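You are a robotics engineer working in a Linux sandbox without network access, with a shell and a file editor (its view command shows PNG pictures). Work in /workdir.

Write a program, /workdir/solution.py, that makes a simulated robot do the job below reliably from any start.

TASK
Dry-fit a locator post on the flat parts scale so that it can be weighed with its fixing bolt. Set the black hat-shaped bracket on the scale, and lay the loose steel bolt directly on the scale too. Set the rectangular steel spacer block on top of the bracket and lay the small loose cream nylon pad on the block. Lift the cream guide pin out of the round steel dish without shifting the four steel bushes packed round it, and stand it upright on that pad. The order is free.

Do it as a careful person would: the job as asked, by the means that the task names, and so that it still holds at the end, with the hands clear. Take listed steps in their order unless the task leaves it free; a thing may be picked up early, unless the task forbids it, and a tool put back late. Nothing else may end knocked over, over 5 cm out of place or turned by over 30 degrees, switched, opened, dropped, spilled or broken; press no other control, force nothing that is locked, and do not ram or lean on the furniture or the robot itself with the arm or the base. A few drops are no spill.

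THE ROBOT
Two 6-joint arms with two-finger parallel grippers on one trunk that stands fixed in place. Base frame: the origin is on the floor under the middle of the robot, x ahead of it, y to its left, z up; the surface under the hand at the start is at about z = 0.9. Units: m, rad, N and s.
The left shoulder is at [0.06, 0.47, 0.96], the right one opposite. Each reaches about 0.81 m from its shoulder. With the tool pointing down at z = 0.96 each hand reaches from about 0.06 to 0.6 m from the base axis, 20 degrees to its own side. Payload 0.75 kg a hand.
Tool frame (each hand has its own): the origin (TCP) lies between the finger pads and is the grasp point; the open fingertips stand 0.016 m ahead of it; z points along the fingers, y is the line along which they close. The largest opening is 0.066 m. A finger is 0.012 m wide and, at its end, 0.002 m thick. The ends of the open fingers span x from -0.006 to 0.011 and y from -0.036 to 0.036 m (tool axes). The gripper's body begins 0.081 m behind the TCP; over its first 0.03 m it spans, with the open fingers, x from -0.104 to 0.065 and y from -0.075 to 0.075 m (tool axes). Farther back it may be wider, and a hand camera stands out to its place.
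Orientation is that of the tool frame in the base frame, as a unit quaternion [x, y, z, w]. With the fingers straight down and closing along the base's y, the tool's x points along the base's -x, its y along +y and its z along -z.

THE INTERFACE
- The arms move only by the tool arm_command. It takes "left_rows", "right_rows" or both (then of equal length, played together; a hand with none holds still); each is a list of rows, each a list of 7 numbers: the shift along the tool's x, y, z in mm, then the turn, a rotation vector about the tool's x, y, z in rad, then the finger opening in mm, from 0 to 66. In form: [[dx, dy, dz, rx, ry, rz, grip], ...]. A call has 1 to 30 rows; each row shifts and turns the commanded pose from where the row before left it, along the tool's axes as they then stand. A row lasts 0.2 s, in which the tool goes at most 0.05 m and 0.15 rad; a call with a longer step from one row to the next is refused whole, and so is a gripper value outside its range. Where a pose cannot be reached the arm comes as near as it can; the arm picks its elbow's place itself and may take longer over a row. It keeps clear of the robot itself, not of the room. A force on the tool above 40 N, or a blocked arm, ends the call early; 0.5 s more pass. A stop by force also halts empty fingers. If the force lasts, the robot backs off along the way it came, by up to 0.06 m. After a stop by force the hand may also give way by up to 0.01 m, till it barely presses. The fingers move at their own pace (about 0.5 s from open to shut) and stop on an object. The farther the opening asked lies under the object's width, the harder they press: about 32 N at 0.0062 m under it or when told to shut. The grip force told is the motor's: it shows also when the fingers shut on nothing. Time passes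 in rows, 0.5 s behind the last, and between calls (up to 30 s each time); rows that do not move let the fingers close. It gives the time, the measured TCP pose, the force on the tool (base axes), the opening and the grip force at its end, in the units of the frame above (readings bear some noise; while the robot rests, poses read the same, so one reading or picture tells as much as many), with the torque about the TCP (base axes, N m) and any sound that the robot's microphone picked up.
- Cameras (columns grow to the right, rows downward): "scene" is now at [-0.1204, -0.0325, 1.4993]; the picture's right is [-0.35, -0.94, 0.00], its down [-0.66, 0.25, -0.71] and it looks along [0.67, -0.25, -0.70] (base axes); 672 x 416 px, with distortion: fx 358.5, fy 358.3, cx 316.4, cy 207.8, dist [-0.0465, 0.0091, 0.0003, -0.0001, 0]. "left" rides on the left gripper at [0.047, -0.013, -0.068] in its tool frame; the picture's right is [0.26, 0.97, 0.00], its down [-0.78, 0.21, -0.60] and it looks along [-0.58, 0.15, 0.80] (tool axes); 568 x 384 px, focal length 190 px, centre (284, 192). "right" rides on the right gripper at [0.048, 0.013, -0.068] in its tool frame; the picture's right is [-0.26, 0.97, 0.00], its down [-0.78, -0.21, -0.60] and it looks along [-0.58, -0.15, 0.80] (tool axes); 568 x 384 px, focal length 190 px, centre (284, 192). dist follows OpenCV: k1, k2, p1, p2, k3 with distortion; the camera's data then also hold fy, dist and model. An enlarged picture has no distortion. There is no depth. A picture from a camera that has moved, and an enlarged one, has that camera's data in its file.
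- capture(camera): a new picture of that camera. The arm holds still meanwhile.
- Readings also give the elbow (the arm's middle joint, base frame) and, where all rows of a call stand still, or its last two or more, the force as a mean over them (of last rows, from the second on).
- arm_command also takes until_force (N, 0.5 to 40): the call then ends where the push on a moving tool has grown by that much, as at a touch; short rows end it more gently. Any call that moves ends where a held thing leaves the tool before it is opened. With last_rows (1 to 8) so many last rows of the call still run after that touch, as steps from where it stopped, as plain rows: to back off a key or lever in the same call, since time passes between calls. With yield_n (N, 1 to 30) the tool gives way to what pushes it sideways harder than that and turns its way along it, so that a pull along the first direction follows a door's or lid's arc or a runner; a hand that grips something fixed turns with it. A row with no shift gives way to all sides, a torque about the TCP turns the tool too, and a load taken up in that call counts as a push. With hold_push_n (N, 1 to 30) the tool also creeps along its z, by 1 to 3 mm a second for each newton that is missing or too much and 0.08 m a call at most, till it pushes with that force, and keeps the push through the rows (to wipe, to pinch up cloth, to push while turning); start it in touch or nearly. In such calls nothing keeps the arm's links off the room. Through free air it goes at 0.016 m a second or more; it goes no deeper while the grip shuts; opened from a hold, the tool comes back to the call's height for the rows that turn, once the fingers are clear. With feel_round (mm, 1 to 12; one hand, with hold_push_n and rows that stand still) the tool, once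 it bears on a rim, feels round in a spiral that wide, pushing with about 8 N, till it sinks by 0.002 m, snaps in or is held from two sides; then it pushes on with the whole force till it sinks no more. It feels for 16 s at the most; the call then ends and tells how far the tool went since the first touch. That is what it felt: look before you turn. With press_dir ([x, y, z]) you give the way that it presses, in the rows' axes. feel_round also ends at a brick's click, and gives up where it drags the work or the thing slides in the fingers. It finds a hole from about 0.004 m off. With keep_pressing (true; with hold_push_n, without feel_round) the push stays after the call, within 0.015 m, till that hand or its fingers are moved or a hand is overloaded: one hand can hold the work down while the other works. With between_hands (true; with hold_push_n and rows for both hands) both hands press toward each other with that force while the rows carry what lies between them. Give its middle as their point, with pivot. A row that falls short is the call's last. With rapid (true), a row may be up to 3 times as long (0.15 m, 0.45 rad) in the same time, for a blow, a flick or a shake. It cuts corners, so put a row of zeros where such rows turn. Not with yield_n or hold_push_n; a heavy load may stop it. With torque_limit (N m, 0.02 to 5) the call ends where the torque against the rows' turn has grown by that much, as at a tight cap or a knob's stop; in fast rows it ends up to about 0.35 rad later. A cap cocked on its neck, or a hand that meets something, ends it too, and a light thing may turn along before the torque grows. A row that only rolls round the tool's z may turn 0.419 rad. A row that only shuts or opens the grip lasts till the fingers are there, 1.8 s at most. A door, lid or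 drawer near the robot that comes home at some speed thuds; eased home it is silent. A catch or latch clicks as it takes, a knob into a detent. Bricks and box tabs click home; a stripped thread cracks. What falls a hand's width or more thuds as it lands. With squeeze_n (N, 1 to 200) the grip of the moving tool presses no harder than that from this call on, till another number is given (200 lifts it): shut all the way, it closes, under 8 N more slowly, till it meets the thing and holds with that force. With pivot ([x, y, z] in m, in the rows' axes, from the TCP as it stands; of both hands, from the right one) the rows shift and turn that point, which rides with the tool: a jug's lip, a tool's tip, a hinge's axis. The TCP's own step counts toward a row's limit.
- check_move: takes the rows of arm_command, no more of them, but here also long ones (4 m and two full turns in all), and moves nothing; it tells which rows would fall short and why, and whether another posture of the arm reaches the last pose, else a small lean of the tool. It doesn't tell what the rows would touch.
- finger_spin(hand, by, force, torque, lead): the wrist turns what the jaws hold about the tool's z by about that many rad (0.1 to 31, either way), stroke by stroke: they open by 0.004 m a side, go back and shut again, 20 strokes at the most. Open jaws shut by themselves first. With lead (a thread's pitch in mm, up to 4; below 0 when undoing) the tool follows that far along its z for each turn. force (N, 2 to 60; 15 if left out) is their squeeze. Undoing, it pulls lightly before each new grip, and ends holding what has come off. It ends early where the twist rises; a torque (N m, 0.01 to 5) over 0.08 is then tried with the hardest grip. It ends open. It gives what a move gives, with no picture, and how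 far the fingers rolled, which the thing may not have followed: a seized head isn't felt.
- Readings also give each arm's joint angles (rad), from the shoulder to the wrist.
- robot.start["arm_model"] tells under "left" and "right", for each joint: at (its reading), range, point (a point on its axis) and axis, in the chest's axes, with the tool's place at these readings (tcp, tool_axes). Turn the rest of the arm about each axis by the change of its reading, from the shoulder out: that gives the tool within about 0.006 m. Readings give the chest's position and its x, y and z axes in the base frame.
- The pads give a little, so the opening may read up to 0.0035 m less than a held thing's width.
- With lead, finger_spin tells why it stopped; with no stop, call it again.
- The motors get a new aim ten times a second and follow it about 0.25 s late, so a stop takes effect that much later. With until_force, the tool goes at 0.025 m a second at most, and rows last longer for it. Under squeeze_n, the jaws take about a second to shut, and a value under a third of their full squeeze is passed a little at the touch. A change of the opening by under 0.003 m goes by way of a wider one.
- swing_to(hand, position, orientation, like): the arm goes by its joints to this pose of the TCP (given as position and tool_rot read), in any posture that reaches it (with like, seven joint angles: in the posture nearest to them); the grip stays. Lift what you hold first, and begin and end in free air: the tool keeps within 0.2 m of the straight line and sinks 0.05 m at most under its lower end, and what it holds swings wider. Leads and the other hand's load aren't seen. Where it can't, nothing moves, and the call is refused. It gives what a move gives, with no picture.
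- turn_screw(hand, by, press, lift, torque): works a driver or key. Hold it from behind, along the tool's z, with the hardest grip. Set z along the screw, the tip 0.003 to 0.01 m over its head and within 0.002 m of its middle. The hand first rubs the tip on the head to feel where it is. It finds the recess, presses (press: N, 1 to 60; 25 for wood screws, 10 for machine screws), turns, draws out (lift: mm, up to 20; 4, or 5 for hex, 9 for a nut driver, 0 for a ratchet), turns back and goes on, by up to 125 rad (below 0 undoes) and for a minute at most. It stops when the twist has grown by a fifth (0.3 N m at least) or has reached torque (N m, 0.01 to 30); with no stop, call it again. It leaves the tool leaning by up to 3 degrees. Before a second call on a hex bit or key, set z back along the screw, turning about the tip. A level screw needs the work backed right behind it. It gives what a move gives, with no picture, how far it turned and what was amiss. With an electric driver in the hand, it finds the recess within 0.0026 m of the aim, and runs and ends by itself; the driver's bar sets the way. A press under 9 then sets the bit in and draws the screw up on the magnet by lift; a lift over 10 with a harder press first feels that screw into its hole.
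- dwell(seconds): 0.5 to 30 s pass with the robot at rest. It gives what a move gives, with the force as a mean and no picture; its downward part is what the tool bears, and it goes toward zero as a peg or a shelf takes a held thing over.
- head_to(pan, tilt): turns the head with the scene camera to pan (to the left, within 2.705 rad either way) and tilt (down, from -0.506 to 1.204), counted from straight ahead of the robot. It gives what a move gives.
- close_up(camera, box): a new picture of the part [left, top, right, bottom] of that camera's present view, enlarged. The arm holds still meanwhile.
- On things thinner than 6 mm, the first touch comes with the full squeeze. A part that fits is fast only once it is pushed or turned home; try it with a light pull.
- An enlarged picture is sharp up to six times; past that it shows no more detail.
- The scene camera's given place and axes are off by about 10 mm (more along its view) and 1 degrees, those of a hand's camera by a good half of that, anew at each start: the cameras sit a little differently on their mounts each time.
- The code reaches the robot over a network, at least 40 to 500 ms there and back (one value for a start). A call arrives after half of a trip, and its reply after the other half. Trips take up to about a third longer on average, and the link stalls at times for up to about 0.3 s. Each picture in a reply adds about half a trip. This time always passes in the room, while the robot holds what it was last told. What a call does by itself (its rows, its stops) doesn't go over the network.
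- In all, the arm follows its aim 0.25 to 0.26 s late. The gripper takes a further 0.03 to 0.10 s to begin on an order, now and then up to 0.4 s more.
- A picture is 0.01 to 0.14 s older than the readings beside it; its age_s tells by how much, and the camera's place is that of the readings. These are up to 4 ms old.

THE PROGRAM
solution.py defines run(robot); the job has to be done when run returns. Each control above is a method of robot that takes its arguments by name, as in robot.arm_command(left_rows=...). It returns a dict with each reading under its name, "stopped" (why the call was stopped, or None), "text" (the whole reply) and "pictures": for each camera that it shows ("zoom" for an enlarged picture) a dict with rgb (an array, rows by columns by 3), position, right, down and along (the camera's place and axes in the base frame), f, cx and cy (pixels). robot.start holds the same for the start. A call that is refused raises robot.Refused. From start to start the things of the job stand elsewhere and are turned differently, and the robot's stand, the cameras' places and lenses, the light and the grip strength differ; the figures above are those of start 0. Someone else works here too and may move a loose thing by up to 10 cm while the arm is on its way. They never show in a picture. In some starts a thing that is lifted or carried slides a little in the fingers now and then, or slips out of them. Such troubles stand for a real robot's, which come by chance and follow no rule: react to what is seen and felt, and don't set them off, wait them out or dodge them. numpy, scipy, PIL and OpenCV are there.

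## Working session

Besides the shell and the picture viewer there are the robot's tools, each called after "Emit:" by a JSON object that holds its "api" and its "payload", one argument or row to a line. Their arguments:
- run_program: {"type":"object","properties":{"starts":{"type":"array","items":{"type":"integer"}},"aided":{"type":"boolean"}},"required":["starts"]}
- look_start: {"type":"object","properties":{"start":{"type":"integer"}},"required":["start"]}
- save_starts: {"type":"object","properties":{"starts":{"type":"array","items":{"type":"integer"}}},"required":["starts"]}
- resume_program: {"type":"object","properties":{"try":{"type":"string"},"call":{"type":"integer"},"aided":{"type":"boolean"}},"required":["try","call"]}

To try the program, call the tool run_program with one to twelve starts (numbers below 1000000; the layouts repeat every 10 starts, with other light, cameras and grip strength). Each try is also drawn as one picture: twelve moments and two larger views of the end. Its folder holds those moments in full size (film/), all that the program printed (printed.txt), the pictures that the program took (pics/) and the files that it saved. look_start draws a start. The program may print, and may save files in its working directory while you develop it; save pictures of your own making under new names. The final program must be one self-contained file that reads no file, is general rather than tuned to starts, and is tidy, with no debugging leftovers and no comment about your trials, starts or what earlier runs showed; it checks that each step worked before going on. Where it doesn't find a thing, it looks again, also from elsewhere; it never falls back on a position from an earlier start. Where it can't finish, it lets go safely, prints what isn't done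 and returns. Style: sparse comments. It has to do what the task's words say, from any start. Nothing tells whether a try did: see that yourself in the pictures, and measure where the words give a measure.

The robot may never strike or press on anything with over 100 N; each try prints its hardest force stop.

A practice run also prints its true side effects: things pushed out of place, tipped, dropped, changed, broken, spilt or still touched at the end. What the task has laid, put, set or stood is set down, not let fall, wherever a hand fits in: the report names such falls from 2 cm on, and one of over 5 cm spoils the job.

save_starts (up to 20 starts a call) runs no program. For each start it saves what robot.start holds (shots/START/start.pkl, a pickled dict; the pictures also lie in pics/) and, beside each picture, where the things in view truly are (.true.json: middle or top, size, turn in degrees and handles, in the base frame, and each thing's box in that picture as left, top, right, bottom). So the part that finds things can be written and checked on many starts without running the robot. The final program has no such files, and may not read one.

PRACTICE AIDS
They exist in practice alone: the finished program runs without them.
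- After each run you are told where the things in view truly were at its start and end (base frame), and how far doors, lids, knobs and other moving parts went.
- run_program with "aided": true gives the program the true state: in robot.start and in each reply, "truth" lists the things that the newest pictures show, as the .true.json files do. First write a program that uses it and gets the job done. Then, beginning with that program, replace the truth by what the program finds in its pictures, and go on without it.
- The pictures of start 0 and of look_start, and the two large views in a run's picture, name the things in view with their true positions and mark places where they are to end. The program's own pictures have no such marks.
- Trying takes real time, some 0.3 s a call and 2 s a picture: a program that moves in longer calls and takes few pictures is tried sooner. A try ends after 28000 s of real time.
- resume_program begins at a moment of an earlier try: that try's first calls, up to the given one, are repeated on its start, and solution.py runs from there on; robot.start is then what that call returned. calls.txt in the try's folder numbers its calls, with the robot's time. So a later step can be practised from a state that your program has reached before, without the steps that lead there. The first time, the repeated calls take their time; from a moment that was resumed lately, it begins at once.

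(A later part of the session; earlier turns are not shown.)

```bash
cd /workdir; cat src/f_search.py src/g_plan.py src/h_job.py
```

```text
# ---------------------------------------------------------------- finding things

PARTS = ("bracket", "bolt", "block", "pad", "pin")
QUARTER = np.pi / 2
# The ways a thing can rest, the usual one first, each with the turn after which it looks the same.
RESTS = dict(scale=[(rot(), 4 * QUARTER)], dish=[(rot(), QUARTER)], post=[(rot(), 0)],
             bracket=[(rot(), np.pi), (rot(x=np.pi), np.pi), (rot(x=QUARTER), 2 * np.pi)],
             block=[(rot(), np.pi), (rot(x=QUARTER), np.pi), (rot(y=QUARTER), np.pi)],
             pad=[(rot(), np.pi), (rot(x=QUARTER), np.pi), (rot(y=QUARTER), np.pi)],
             bolt=[(rot(), 2 * np.pi)],
             pin=[(rot(), 0), (rot(y=QUARTER), 2 * np.pi)])
HEAD_POSES = ((-0.22, 0.76), (-0.55, 0.85), (0.2, 0.85))
TILES = ((0.5, -0.18), (0.49, 0.14), (0.49, -0.45))
WIDE, CLOSE = 0.42, 0.15


def in_workspace(points):
    return ((points[:, :2] > WORKSPACE[0]) & (points[:, :2] < WORKSPACE[1])).all(1)


class Search:
    """Finds things in the pictures and enters them into the world."""

    def __init__(self, world):
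        self.world = world

    def tiles(self):
        return [self.world.head_view((x, y, BENCH), WIDE) for x, y in TILES]

    def vacant(self, floor):
        """Tells for points whether a thing could lie there on that level."""
        world = self.world

        def test(points):
            free = in_workspace(points)
            for name in world.loose():
                if name != "jug" and world.top(name) > floor + 0.005 > world.bottom(name):
                    local = apply(inv(world.place(name)), points) * (1, 1, 0)
                    free &= SHAPES[name].distance(local) > 0.003
            return free

        return test

    def find(self, name, views, rests=1):
        world, shape, hits = self.world, SHAPES[name], []
        for view in views:
            for R, period in RESTS[name][:rests]:
                step = min(0.17, 0.009 / norm(shape.half))
                turns = [rot(z=a) @ R for a in np.arange(0, period + 1e-6, step)]
                hits += [(*hit, view) for hit in sweep(view, world.camera(view), shape, turns, BENCH, self.vacant(BENCH))]
        hits.sort(key=lambda hit: -hit[0])
        return any(self.confirm(name, view, T) for _, T, view in hits[:5])

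    def confirm(self, name, view, T):
        world = self.world
        before = world.state.copy()
        world.suppose(name, view, T, lying_flat(0.005, 0.1))
        if world.observe(view, [name], 0.35).get(name, 0) > 0.35:
            if view.arm is None and norm(SHAPES[name].half) < 0.1:
                view = world.head_view(world.place(name)[:3, 3], CLOSE)
            world.loosen(name, lying_flat(0.001, 0.02))
            if world.observe(view, [name], SURE).get(name, 0) > SURE:
                return True
        world.state = before
        world.forget(name)
        return False

    def pin_in_dish(self):
        world = self.world
        seat = pose((0, 0, PIN_SEAT + SHAPES["pin"].half[2] - SHAPES["dish"].half[2]))
        world.state.derive("pin", lambda dx: world.place("dish", dx) @ seat, (0.002, 0.002, 0.0005, 0.003, 0.003, 0))
        world.holders["pin"] = None
        if world.observe(world.head_view(world.place("pin")[:3, 3], CLOSE), ["pin", "dish"]).get("pin", 0) < SEEN:
            world.forget("pin")
        return "pin" in world

    def jug(self, views):
        world = self.world

        def wanted(points):
            return norm(points[:, :2] - world.place("scale")[:2, 3]) > 0.25

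        score, T, view = max(((*tinted_spot(view, world.camera(view), SHAPES["jug"], wanted), view) for view in views),
                             key=lambda hit: hit[0])
        if score > 0.009:
            world.suppose("jug", view, T, np.zeros(6))


# ---------------------------------------------------------------- planning

SUPPORT = dict(bracket="scale", bolt="scale", block="bracket", pad="block", pin="pad")
PITCHES = np.radians([-40, -25, -12, 0, 12, 22, 32, 40, 46, 51, 58, 65])
TIP_GAP = 0.0025
Grasp = collections.namedtuple("Grasp", "hold width opening cost")


def hover(T, share=1.0):
    """T drawn back along the fingers and raised."""
    away = np.array(T)
    away[..., :3, 3] += share * (0.034 * UP - 0.026 * T[..., :3, 2])
    return away


def crowding(gap):
    return np.inf if gap < 0.003 else 2.5 * (max(0.018 - gap, 0) / 0.015) ** 2


def fingers_cloud(opening):
    return np.vstack([cloud + (0, side * opening / 2, 0) for cloud, side in zip(FINGER_CLOUDS, SIDES)])


def grips(name, T):
    """Ways to pinch a thing that lies at T: (closing line, point, its depth in the fingers, width, cost)."""
    R, size = T[:3, :3], 2 * SHAPES[name].half
    if name in ("pin", "bolt"):
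        axis, width, depth = (R[:, 2], 0.036, 0.006) if name == "pin" else (R[:, 0], 0.0096, 0.012)
        if abs(axis[2]) > 0.8:
            return [(R @ level(ring(1, 24), 0)[i], T[:3, 3] + 0.02 * UP, depth, width, 0) for i in range(12)]
        point = apply(T, (0, 0, 0.004) if name == "pin" else (-0.006, 0, -0.0015))
        return [(unit(np.cross(axis, UP)), point, depth, width, 0)]
    if name == "bracket" and R[2, 2] > 0.8:
        return [(R[:, 1], apply(T, (0, 0, 0.0075)), 0.008, size[1], 0)]
    return [(R[:, i], T[:3, 3] + max(SHAPES[name].depth(R) - 0.009, 0) * UP, 0.01, size[i], 2 * (size[i] > 0.055))
            for i in range(3) if abs(R[2, i]) < 0.5 and size[i] < 0.061]


class Planner:
    """Chooses how to grip a thing, where to put it and which way to go."""

    def __init__(self, world):
        self.world = world

    def gap(self, arm, T, opening, target=None, floor=None):
        """The least room round the arm at T. The fingers may touch the target and come near the floor."""
        world = self.world
        fingers = apply(T, fingers_cloud(opening))
        if floor is None and world.held(arm):
            name = world.held(arm)
            fingers = np.r_[fingers, apply(T @ world.state.get(name), SHAPES[name].cloud())]
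        body = np.r_[apply(T, PALM_CLOUD), apply(arm.forearm(arm.joints(T)), FOREARM_CLOUD)]
        both = np.r_[body, fingers]
        gaps = [(both if floor is None else body)[:, 2].min() - BENCH]
        for name in world.loose():
            near = name == target or floor is not None and world.top(name) < floor + 0.003
            gaps.append(SHAPES[name].distance(apply(inv(world.place(name)), body if near else both)).min())
        return min(gaps)

    def room(self, arm, T, opening, name, floor):
        return crowding(min(self.gap(arm, hover(T, share), opening, name, floor) for share in (0, 0.5, 1)))

    def grasps(self, arm, name):
        world, found = self.world, []
        T, floor = world.place(name), world.bottom(name)
        tips = fingers_cloud(0.0)
        for line, point, depth, width, cost in grips(name, T):
            flat = name in ("pad", "block")
            for side, skew, back, pitch in itertools.product(SIDES, (0, -0.1, 0.1, -0.22, 0.22) if flat else (0,),
                                                             (0, 0.007, 0.013) if name == "pad" else (0,), PITCHES):
                y = rot(z=skew) @ line * side
                z = unit(y[2] * y - UP)
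                R = np.c_[np.cross(y, z), y, z]
                ahead = rot(z=-skew) @ R[:, 0] * -np.sign(pitch)
                R = R @ rot(y=-pitch)
                grasp = pose(point - back * ahead - depth * R[:, 2], R)
                lowest = apply(grasp, tips)[:, 2].min()
                grasp[2, 3] += max(floor + (TIP_GAP if width > 0.02 else 0.0015) - lowest, 0)
                chord = width / np.cos(skew) + 0.016 * abs(np.tan(skew))
                total = cost + 0.6 * (pitch - 0.3) ** 2 + 7 * abs(skew) + 110 * back + 400 * max(chord - 0.06, 0)
                found.append((grasp, width, min(chord + 0.022, WIDEST), total if chord < 0.0625 else np.inf))
        if not found:
            return []
        poses = np.array([grasp[0] for grasp in found])
        costs = np.array([grasp[3] for grasp in found]) + np.maximum(arm.strain(poses), arm.strain(hover(poses)))
        chosen = []
        for i in np.argsort(costs)[:np.isfinite(costs).sum()][:250]:
            grasp, width, opening, _ = found[i]
            cost = costs[i] + self.room(arm, grasp, opening, name, floor)
            if np.isfinite(cost):
                chosen.append(Grasp(inv(T) @ grasp, width, opening, cost))
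            if len(chosen) > 50:
                break
        return chosen

    def seat(self, name, dx=None):
        """A level frame on top of the thing's support."""
        support = SUPPORT[name]
        T = self.world.place(support, dx)
        middle = apply(T, (*PAN_MIDDLE, 0)) if support == "scale" else T[:3, 3]
        if name == "pin":
            middle = (middle + 2 * self.world.place("block", dx)[:3, 3]) / 3
        return pose((*middle[:2], self.world.top(support)), rot(z=heading(T[:, 0])))

    def spots(self, name):
        """Where the thing may end, in the frame of its seat, and what speaks against each place."""
        world, shape, seat, found = self.world, SHAPES[name], self.seat(name), []
        on_pan = SUPPORT[name] == "scale"
        flips = (rot(), rot(x=np.pi)) if name in ("block", "pad") else (rot(),)
        middles = lattice((-0.05, 0.05), (-0.06, 0.06), (0, 0), 0.01) if on_pan else np.zeros((1, 3))
        footprint = lattice(*np.c_[-shape.half, shape.half][:2], (0, 0), 0.012)
        left = world.arms[1]
        for middle, turn, flip in itertools.product(middles, range(24), flips):
            spot = pose(middle + shape.half * UP, rot(z=turn * np.pi / 12) @ flip)
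            cost = 0.0 if turn % 6 == 0 or name == "pin" else 0.3 if on_pan else 2.0
            if on_pan:
                points = apply(spot, footprint)
                margins = np.r_[PAN_HALF - points[:, :2].max(0), PAN_HALF + points[:, :2].min(0)]
                if margins.min() < 0.006:
                    continue
                cost += (max(0.016 - margins.min(), 0) / 0.01) ** 2
                for other in {"bracket", "bolt"} - {name}:
                    if other in world.loose() and world.bottom(other) > seat[2, 3] - 0.005:
                        gap = SHAPES[other].distance(apply(inv(world.place(other)) @ seat, points)).min()
                        cost += crowding(gap / 2)
                if name == "bracket":
                    far = norm(apply(seat, middle)[:2] - left.shoulder[:2])
                    cost += (max(0.062 - margins.max(), 0) / 0.008) ** 2 + (max(far - 0.65, 0) / 0.04) ** 2
                    cost += 8 * norm(middle)
            if np.isfinite(cost):
                found.append((spot, cost))
        return np.array([spot for spot, _ in found]), np.array([cost for _, cost in found])

    def placing(self, arm, name, grasps):
        """The cheapest grasp and spot together: (cost, grasp, spot), or None."""
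        spots, costs = self.spots(name)
        if not grasps or not len(spots):
            return None
        seat = self.seat(name)
        tools = (seat @ spots)[:, None] @ np.array([grasp.hold for grasp in grasps])
        costs = costs[:, None] + [grasp.cost for grasp in grasps]
        costs += np.maximum(arm.strain(tools), arm.strain(hover(tools)))
        costs[tools[..., 2, 2] > -0.3] = np.inf
        best = (np.inf, None, None)
        for index in np.argsort(costs, None)[:400]:
            i, j = np.unravel_index(index, costs.shape)
            if costs[i, j] >= best[0]:
                break
            cost = costs[i, j] + self.room(arm, tools[i, j], grasps[j].opening, None, seat[2, 3])
            if cost < best[0]:
                best = (cost, grasps[j], spots[i])
        return best if np.isfinite(best[0]) else None

    def transfer(self, name):
        """The arm and the grasp that serve best to bring the thing to its place."""
        plans = [(self.placing(arm, name, self.grasps(arm, name)), arm) for arm in self.world.arms]
        plans = [(plan[0], arm, plan[1]) for plan, arm in plans if plan]
        if not plans:
            raise Trouble(f"no grip brings the {name} to its place")
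        return min(plans, key=lambda plan: plan[0])[1:]

    def raised(self, arm, T, z):
        T = shifted(T, max(z - T[2, 3], 0) * UP)
        wrist = arm.wrist(T)
        over = norm(wrist[:2]) - np.sqrt(max((LONGEST - 0.002) ** 2 - wrist[2] ** 2, 0.01))
        return shifted(T, -max(over, 0) * unit(wrist * (1, 1, 0)))

    def route(self, arm, goal):
        """Tool poses that lead up, across and down to the goal, as low as is safe."""
        start, best = self.world.tool(arm), (0.002, None)
        enough = min(0.014, *(self.gap(arm, T, arm.opening) - 0.002 for T in (start, goal)))
        for rise in (0, 0.015, 0.03, 0.05, 0.08, 0.12, 0.16, 0.2):
            z = max(start[2, 3], goal[2, 3]) + rise
            stops = [start, self.raised(arm, start, z), self.raised(arm, goal, z), goal]
            across = arm.joints(np.array(stops[1:3]))
            count = int(abs(across[1] - across[0]) @ (12, 10, 8, 3, 5, 2)) + 2
            path = straight(*stops[:2]) + [arm.pose(q) for q in np.linspace(*across, count)[1:]] + straight(*stops[2:])
            gap = min(self.gap(arm, T, arm.opening) for T in path)
            if gap >= enough:
                return path
            if gap > best[0]:
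                best = (gap, path)
        if best[1] is None:
            raise Trouble(f"the {arm.side} hand finds no clear way")
        return best[1]


def straight(start, end, step=0.012):
    move = np.r_[end[:3, 3] - start[:3, 3], rotvec(end[:3, :3] @ start[:3, :3].T)]
    count = int(max(norm(move[:3]) / step, norm(move[3:]) / 0.1)) + 1
    return [nudged(start, move * (i + 1) / count) for i in range(count)]


# ---------------------------------------------------------------- the job

FAST, CARRY, SLOW = 0.035, 0.018, 0.004
PARKED = dict(right=(0.2, -0.5, 1.2), left=(0.24, 0.44, 1.2))


class Job:
    def __init__(self, robot):
        self.world = World(robot)
        self.search = Search(self.world)
        self.planner = Planner(self.world)
        self.parked = set()

    # ------------------------------------------------ moving and looking

    def follow(self, arm, path, pace, free=True):
        self.parked.discard(arm)
        arm.drive([self.world.goal(arm, T) for T in path], pace, free)

    def travel(self, arm, goal):
        self.follow(arm, self.planner.route(arm, goal), CARRY if self.world.held(arm) else FAST)

    def glide(self, arm, goal, pace=SLOW, free=True):
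        self.follow(arm, straight(self.world.tool(arm), goal), pace, free)

    def park(self, arm):
        if arm not in self.parked:
            goal = pose(PARKED[arm.side], tool_axes(0, 0))
            if arm.aim is None:
                arm.swing(goal)
            else:
                self.travel(arm, goal)
            self.parked.add(arm)

    def look(self, arm, *needed):
        """Take a picture from the hand; the needed things must be where they were thought to be."""
        world = self.world
        view = world.hand_view(arm)
        for name in needed:
            if world.holders[name] is None:
                world.loosen(name, lying_flat(0.001, 0.015 * (name != "pin")))
            else:
                world.loosen(name, (0.002, 0.0003, 0.002, 0.008, 0.05, 0.008))
        agreement = world.observe(view)
        for name in needed:
            if agreement.get(name, 1) < SEEN:
                raise Trouble(f"the {name} is not where it was")
        return agreement

    def calibrate(self, arm):
        world = self.world
        middle = world.place("scale")[:3, 3]
        yaw = heading(middle - arm.shoulder)
        good = 0
        for turn, pitch, back, height in ((0, 0.35, 0.16, 1.1), (-0.5, 0.1, 0.16, 1.09), (0.4, 0.5, 0.12, 1.1),
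                                          (0, 0.1, 0.2, 1.12), (0, 0.6, 0.1, 1.12)):
            point = middle - back * np.array([np.cos(yaw), np.sin(yaw), 0])
            goal = self.planner.raised(arm, pose(point, tool_axes(yaw + turn * np.sign(yaw), pitch)), height)
            self.travel(arm, goal)
            view = world.hand_view(arm)
            if arm.eye is not arm.told_eye or world.fit_eye(view):
                good += world.observe(view).get("scale", 0) > 0.6
            if good == 2:
                return
        raise Trouble(f"the {arm.side} hand's camera does not make out the scale")

    def survey(self):
        world, search = self.world, self.search
        for arm in world.arms:
            self.park(arm)
        world.turn_head(*HEAD_POSES[0])
        tiles = search.tiles()
        for name in ("scale", "dish", "post", "bracket", "pad", "block", "bolt"):
            if not search.find(name, tiles[:1]) and not search.find(name, tiles[1:]):
                print("not found", name)
            if name == "dish":
                search.pin_in_dish()
        for view in tiles:
            world.observe(view)
        search.jug(tiles[2:])

    # ------------------------------------------------ picking and putting

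    def align(self, arm, goal, needed, tolerance):
        """Steer by the hand's camera till the tool stands at goal() within the tolerance across the fingers."""
        for _ in range(5):
            self.look(arm, *needed)
            error = inv(goal()) @ self.world.tool(arm)
            if abs(error[1, 3]) < tolerance and norm(error[:3, 3]) < 2 * tolerance and norm(rotvec(error[:3, :3])) < 0.025:
                return
            self.glide(arm, goal())

    def pick(self, arm, name, grasp):
        world = self.world

        def goal(share):
            return lambda: hover(world.place(name) @ grasp.hold, share)

        arm.fingers(grasp.opening)
        self.travel(arm, self.planner.raised(arm, goal(1)(), goal(1)()[2, 3] + 0.05))
        self.look(arm, name)
        self.glide(arm, goal(1)(), CARRY)
        self.look(arm, name)
        spare = (grasp.opening - grasp.width) / 2
        self.glide(arm, goal(0.4)())
        self.align(arm, goal(0.4), [name], min(spare / 3, 0.002))
        self.glide(arm, goal(0)())
        self.align(arm, goal(0), [name], 0.0007 if name == "pin" else 0.002)
        if name == "pin":
            arm.fingers(0.0, 4)
        arm.fingers(0.0)
        if not -0.005 < arm.opening - grasp.width < 0.004:
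            raise Trouble(f"the fingers missed the {name}")
        world.take(arm, name, (0.0015, 0.0005, 0.0015, 0.03, 0.03, 0.03))
        self.look(arm, name)
        self.glide(arm, shifted(world.tool(arm), 0.04 * UP))
        self.look(arm, name)

    def put(self, arm, name, grasp):
        world, planner = self.world, self.planner
        plan = planner.placing(arm, name, [grasp._replace(hold=inv(world.state.get(name)))])
        if plan is None:
            raise Trouble(f"the {name} cannot be brought to its place as it is held")
        spot = plan[2]

        def goal(height):
            return lambda: shifted(planner.seat(name) @ spot @ inv(world.state.get(name)), height * UP)

        self.travel(arm, goal(0.025)())
        self.look(arm, name, SUPPORT[name])
        self.glide(arm, goal(0.008)())
        self.align(arm, goal(0.008), [name, SUPPORT[name]], 0.0015)
        self.glide(arm, goal(-0.0015)(), free=False)
        self.look(arm, name)
        world.set_down(name, planner.seat(name) @ spot, lying_flat(0.001, 0.02))
        arm.fingers(grasp.opening)
        self.glide(arm, hover(world.tool(arm)))
        self.look(arm, name)

    def work(self):
        world = self.world
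        self.survey()
        for name in PARTS:
            arm, grasp = self.planner.transfer(name)
            for other in world.arms:
                if other is not arm:
                    self.park(other)
            if arm.eye is arm.told_eye:
                self.calibrate(arm)
            self.pick(arm, name, grasp)
            self.put(arm, name, grasp)
        for arm in world.arms:
            self.park(arm)


def run(robot):
    try:
        Job(robot).work()
    except Trouble as trouble:
        print(trouble)
```

```bash
cd /workdir; cat dev/hooks.py dev/replay.py dev/load.py dev/t11.py dev/t13.py dev/t12.py; ls runs; cat runs/008*/printed.txt | head -40
```

```text
# ======== DEV HOOKS (not part of the final program)
import pickle as _pk, time as _time, traceback as _tb, os as _os, sys as _sys
np.set_printoptions(suppress=True, linewidth=200, precision=1)
_NAMES={'black hat bracket':'bracket','bolt':'bolt','low steel spacer block':'block','spare nylon rest pad':'pad','nylon guide pin':'pin','parts scale':'scale'}
class _Log:
    def __init__(s, robot):
        s._r=robot; s.start=robot.start; s.Refused=robot.Refused; s.log=[('start',{},robot.start)]; s.truth={}; s.last=robot.start
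    def __getattr__(s, name):
        def f(**k):
            try: r=getattr(s._r,name)(**k)
            except s.Refused as e:
                s.log.append((name,k,str(e))); raise
            rr=dict(r)
            rr['pictures']={c:dict(p,rgb=cv2.imencode('.png',p['rgb'],[cv2.IMWRITE_PNG_COMPRESSION,1])[1]) for c,p in r.get('pictures',{}).items()}
            s.log.append((name,k,rr))
            if 'left_position' in r: s.last=r
            for t in r.get('truth',[]) or []:
                if t['name'] in _NAMES: s.truth[_NAMES[t['name']]]=(t,len(s.log))
            return r
        return f
_G={'n':0,'draw':False,'out':[]}
def _say(*a):
    _G['out'].append(f"[{len(_G['log'].log)-1}] "+' '.join(str(x) for x in a))
    if _G.get('echo'): _sys.stdout.write(_G['out'][-1]+'\n')
_fit0=Fit.__init__
def _fit(self,*a,**k):
    _fit0(self,*a,**k); _G['fit']=self
Fit.__init__=_fit
def _dump(view):
    if not _G['draw']: return
    im=view.rgb[...,::-1].copy()
    im=cv2.resize(im,None,fx=2,fy=2,interpolation=cv2.INTER_CUBIC)
    for o in _G['fit'].outlines:
        for u in o.pixels: cv2.circle(im,(int((u[0]+.5)*2),int((u[1]+.5)*2)),1,(0,0,255),-1)
    cv2.imwrite(f"{_G['draw']}/{len(_G['log'].log)-1:03d}.jpg",im)
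_obs=World.observe
def _observe(self,view,*a,**k):
    pre={n:self.place(n) for n in self.holders}; pt=self.tool(view.arm) if view.arm else None
    r=_obs(self,view,*a,**k); s=''
    for n,v in r.items():
        s+=f' {n} {v:.2f}'
        t=_G['log'].truth.get(n)
        if t and t[1]==len(_G['log'].log) and n in self.holders and n!='scale': s+=str(1000*(self.place(n)[:3,3]-t[0]['centre']))
        if self.holders.get(n) is not None:
            d=inv(pt)@pre[n]; e=self.state.get(n); s+=f' inhand{1000*(e[:3,3]-d[:3,3])}{np.degrees(rotvec(e[:3,:3]@d[:3,:3].T))}'
    if view.arm: T=self.tool(view.arm); s+=f' | tool moved {1000*(T[:3,3]-pt[:3,3])}{np.degrees(rotvec(T[:3,:3]@pt[:3,:3].T))}'
    _say('see',view.arm.side if view.arm else 'head',s)
    if r: _dump(view)
    return r
World.observe=_observe
_fe=World.fit_eye
def _fit_eye(self,view):
    r=_fe(self,view); _say('eye',r,_G['fit'].agreement*100,_G['fit'].shift*1000); _dump(view); return r
World.fit_eye=_fit_eye
_dr=Arm.drive
def _drive(self,path,pace,free=True):
    q0=self.q
    try: _dr(self,path,pace,free)
    finally:
        d=self.pose(self.q)[:3,3]-self.pose(path[-1])[:3,3]
        _say('drive',self.side,f'{1000*norm(self.pose(q0)[:3,3]-self.pose(path[-1])[:3,3]):.0f}mm miss',1000*d,'q',1000*(self.q-path[-1]),'F',np.array(_G['log'].last[self.side+'_ft_force']))
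        if self.aim is not None: _G.setdefault('lag',[]).append((self.side,q0,np.array(path),self.aim,self.q,pace,free))
Arm.drive=_drive
_fi=Arm.fingers
def _fingers(self,*a,**k):
    try: _fi(self,*a,**k)
    finally: _say('fingers',a,self.opening,_G['log'].last[self.side+'_finger_force'])
Arm.fingers=_fingers
_pl=Planner.placing
def _placing(self,arm,name,grasps):
    r=_pl(self,arm,name,grasps)
    if r:
        T=self.world.place(name)@r[1].hold; S=self.seat(name)@r[2]@r[1].hold
        f=lambda T:f"{1000*T[:3,3]} pitch {np.degrees(np.arctan2(-T[2,0],-T[2,2])):.0f} yaw {np.degrees(heading(T[:,1])-np.pi/2):.0f}"
        _say('plan',name,arm.side,f'cost {r[0]:.1f} ({r[1].cost:.1f}) w {r[1].width}',f(T),'->',f(S))
    return r
Planner.placing=_placing
_tr=Trouble.__init__
def _trouble(self,*a):
    _tr(self,*a); _say('TROUBLE',*a)
Trouble.__init__=_trouble
_run=run
def run(robot):
    log=_G['log']=_Log(robot); t0=_time.time()
    try: _run(log)
    except Exception: print(_tb.format_exc()[-1500:])
    finally:
        if not _G.get('replay'):
            _pk.dump(log.log,open('log.pkl','wb')); _pk.dump(_G.get('lag',[]),open('lag.pkl','wb')); open('trace.txt','w').write('\n'.join(_G['out'])+'\n')
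        print('calls',len(log.log),'real',round(_time.time()-t0),[l for l in _G['out'] if 'TROUBLE' in l])
"""python3 dev/replay.py RUN_DIR [upto] : replays logged replies through the present source; draws fits into /tmp/fit"""
import sys,pickle,cv2,os,glob,shutil
sys.path.insert(0,'/workdir/dev')
from load import source
class End(BaseException): pass
class Replay:
    class Refused(Exception): pass
    def __init__(s,log,upto): s.log=log; s.start=log[0][2]; s.i=0; s.upto=upto
    def __getattr__(s,name):
        def f(**k):
            s.i+=1
            if s.i>=min(len(s.log),s.upto+1): raise End
            n,kk,r=s.log[s.i]
            if n!=name: print('DIVERGED',s.i,n,name); raise End
            if isinstance(r,str): raise s.Refused(r)
            return dict(r,pictures={c:dict(p,rgb=cv2.imdecode(p['rgb'],1)) for c,p in r['pictures'].items()})
        return f
def replay(d,upto=9999,echo=True):
    g={}; src=source()+open('/workdir/dev/hooks.py').read(); open('/tmp/sol_dev.py','w').write(src); exec(compile(src,'/tmp/sol_dev.py','exec'),g)
    shutil.rmtree('/tmp/fit',ignore_errors=True); os.makedirs('/tmp/fit')
    g['_G'].update(replay=True,draw='/tmp/fit',echo=echo)
    J=g['Job'].__init__
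    def init(s,r): g['job']=s; J(s,r)
    g['Job'].__init__=init
    try: g['run'](Replay(pickle.load(open(d+'/log.pkl','rb')),upto))
    except End: pass
    return g
if __name__=='__main__': replay(sys.argv[1],int(sys.argv[2]) if len(sys.argv)>2 else 9999)
import glob,pickle,sys,cv2,numpy as np
np.set_printoptions(suppress=True,linewidth=190,precision=4)
def source(parts=None):
    return ''.join(open(f).read() for f in sorted(glob.glob('/workdir/src/*.py')) if parts is None or f.split('/')[-1][0] in parts)
def load(g,parts=None):
    open('/tmp/sol_dev.py','w').write(source(parts))
    exec(compile(source(parts),'/tmp/sol_dev.py','exec'),g)
NAMES={'black hat bracket':'bracket','bolt':'bolt','low steel spacer block':'block','spare nylon rest pad':'pad','nylon guide pin':'pin','parts scale':'scale','measuring jug':'jug','steel parts dish':'dish'}
def draw(view,outlines,k=2,crop=None):
    im=cv2.resize(view.rgb[...,::-1],None,fx=k,fy=k,interpolation=cv2.INTER_CUBIC)
    for o in outlines:
        for u in o.pixels: cv2.circle(im,(int((u[0]+.5)*k),int((u[1]+.5)*k)),1 if k>1 else 0,(0,0,255),-1)
    return im
import sys,time,json; sys.path.insert(0,'dev')
from load import *
load(globals())
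class R: pass
def scene(s):
    r=R(); r.start=pickle.load(open(f'shots/{s}/start.pkl','rb')); w=World(r)
    tr=json.load(open(glob.glob(f'shots/{s}/pics/*scene*.true.json')[0])); tr=tr if isinstance(tr,list) else tr['things']
    tr={NAMES[t['name']]:t for t in tr if t['name'] in NAMES}
    def put(n,x,y,z,a): w.state.put(n,pose((x,y,z+SHAPES[n].half[2]),rot(z=a)),np.zeros(6)); w.holders[n]=None
    for n in ('scale','bracket','pad','block','bolt'):
        t=tr[n]; put(n,*t['centre'][:2],.9,np.radians(t['yaw']-90*(n=='scale')))
    x,y=tr['scale']['centre'][:2]; put('dish',x+.01,y+.2,.9,0); put('pin',x+.01,y+.2,.914,0)
    x,y=tr['jug']['centre'][:2]; put('jug',x+.011,y-.016,.9,0); put('post',x+.216,y+.246,.9,0)
    return w
f=lambda T:f"{(1000*T[:3,3]).round()} p{np.degrees(np.arctan2(-T[2,0],-T[2,2])):.0f} y{np.degrees(heading(T[:,1])-np.pi/2):.0f}"
if __name__=='__main__':
  for s in eval(sys.argv[1]):
    w=scene(s); P=Planner(w)
    for n in PARTS:
        t0=time.time()
        try: arm,g=P.transfer(n)
        except Trouble as e: print(s,e); break
        c,g,spot=P.placing(arm,n,[g]); T=w.place(n)@g.hold; S=P.seat(n)@spot
        print(s,n,arm.side,f'{c:.1f} ({g.cost:.1f}) w{g.width}',f(T),f'gap {1000*P.gap(arm,T,g.opening,n,w.bottom(n)):.0f} span {norm(arm.wrist(T)):.3f} ->',f(S@g.hold),f'{norm(arm.wrist(S@g.hold)):.3f}',(spot[:2,3]*1000).round(),f'{time.time()-t0:.1f}s')
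        w.state.values[n]=S
import sys; sys.path.insert(0,'dev')
from load import *
load(globals(),'abcd')
np.set_printoptions(precision=1)
class R: start=pickle.load(open('shots/0/start.pkl','rb'))
A=Arm(R,'right')
rows=[]
for d in sys.argv[1:]:
  for side,q0,path,aim,q,pace,free in pickle.load(open(d+'/lag.pkl','rb')):
    if not free: continue
    P=np.r_[[q0],path]; way=np.zeros(6); far=np.zeros(6)
    for j in range(6):
        x=P[:,j]; k=np.flatnonzero(abs(x-x[-1])>.004)
        if len(k): way[j]=np.sign(x[-1]-x[k[-1]])
    rows.append((q,aim-q,way,pace,side))
Q,E,W=(np.array([r[i] for r in rows]) for i in range(3))
def feats(q):
    u=1.375-q[1]; l=u-q[2]+.196; T=A.pose(q); F=A.forearm(q)
    ax=np.array([np.cos(q[0]),np.sin(q[0]),0])
    return np.array([1,np.cos(u),np.cos(l),T[:3,2]@ax])
X=np.array([feats(q) for q in Q]); res=np.full(E.shape,np.nan)
for j in range(6):
    k=W[:,j]!=0; f=X if j in(1,2) else X[:,[0,3]] if j==4 else X[:,:1]
    M=np.c_[f,f*W[:,j:j+1]]
    c=np.linalg.solve(M[k].T@M[k]+.02*np.eye(M.shape[1]),M[k].T@E[k,j]); res[k,j]=(E[:,j]-M@c)[k]
    print(j,k.sum(),1000*c,'res',round(1000*np.nanstd(res[:,j]),1))
k=~np.isnan(res).any(1); print(k.sum()); np.set_printoptions(precision=2); print(np.corrcoef(res[k].T))
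C=np.array([np.r_[rot(z=-q[0])@(A.pose(q+r)[:3,3]-A.pose(q)[:3,3]),rot(z=-q[0])@rotvec(A.pose(q+r)[:3,:3]@A.pose(q)[:3,:3].T)] for q,r in zip(Q[k],res[k])])
print(1000*C.std(0)); print(np.corrcoef(C.T)); np.set_printoptions(precision=1); print(1000*C[:30])
import sys; sys.path.insert(0,'dev')
from load import *
np.set_printoptions(precision=0)
L=pickle.load(open(sys.argv[1]+'/lag.pkl','rb'))
for side,q0,path,aim,q,pace,free in L:
    u=1.375-q[1]; l=u-q[2]+.196; r=.3059*np.cos(u)+.3*np.cos(l)
    prev=path[-2] if len(path)>1 else q0
    print(side[0],'F' if free else 'c',f'r{r:.2f} u{u:.2f} l{l:.2f}',' | '.join(f'{1000*a:5.0f}{1000*b:5.0f}{1000*c:5.0f}' for a,b,c in zip(q-q0,path[-1]-prev,aim-q)))
002_start4
003_start4
004_start2
004_start3
004_start8
005_start8
006_start8
007_start0
007_start1
007_start13
007_start14
007_start17
007_start19
007_start5
007_start6
008_start0
009_start0
calls 161 real 611 []
```

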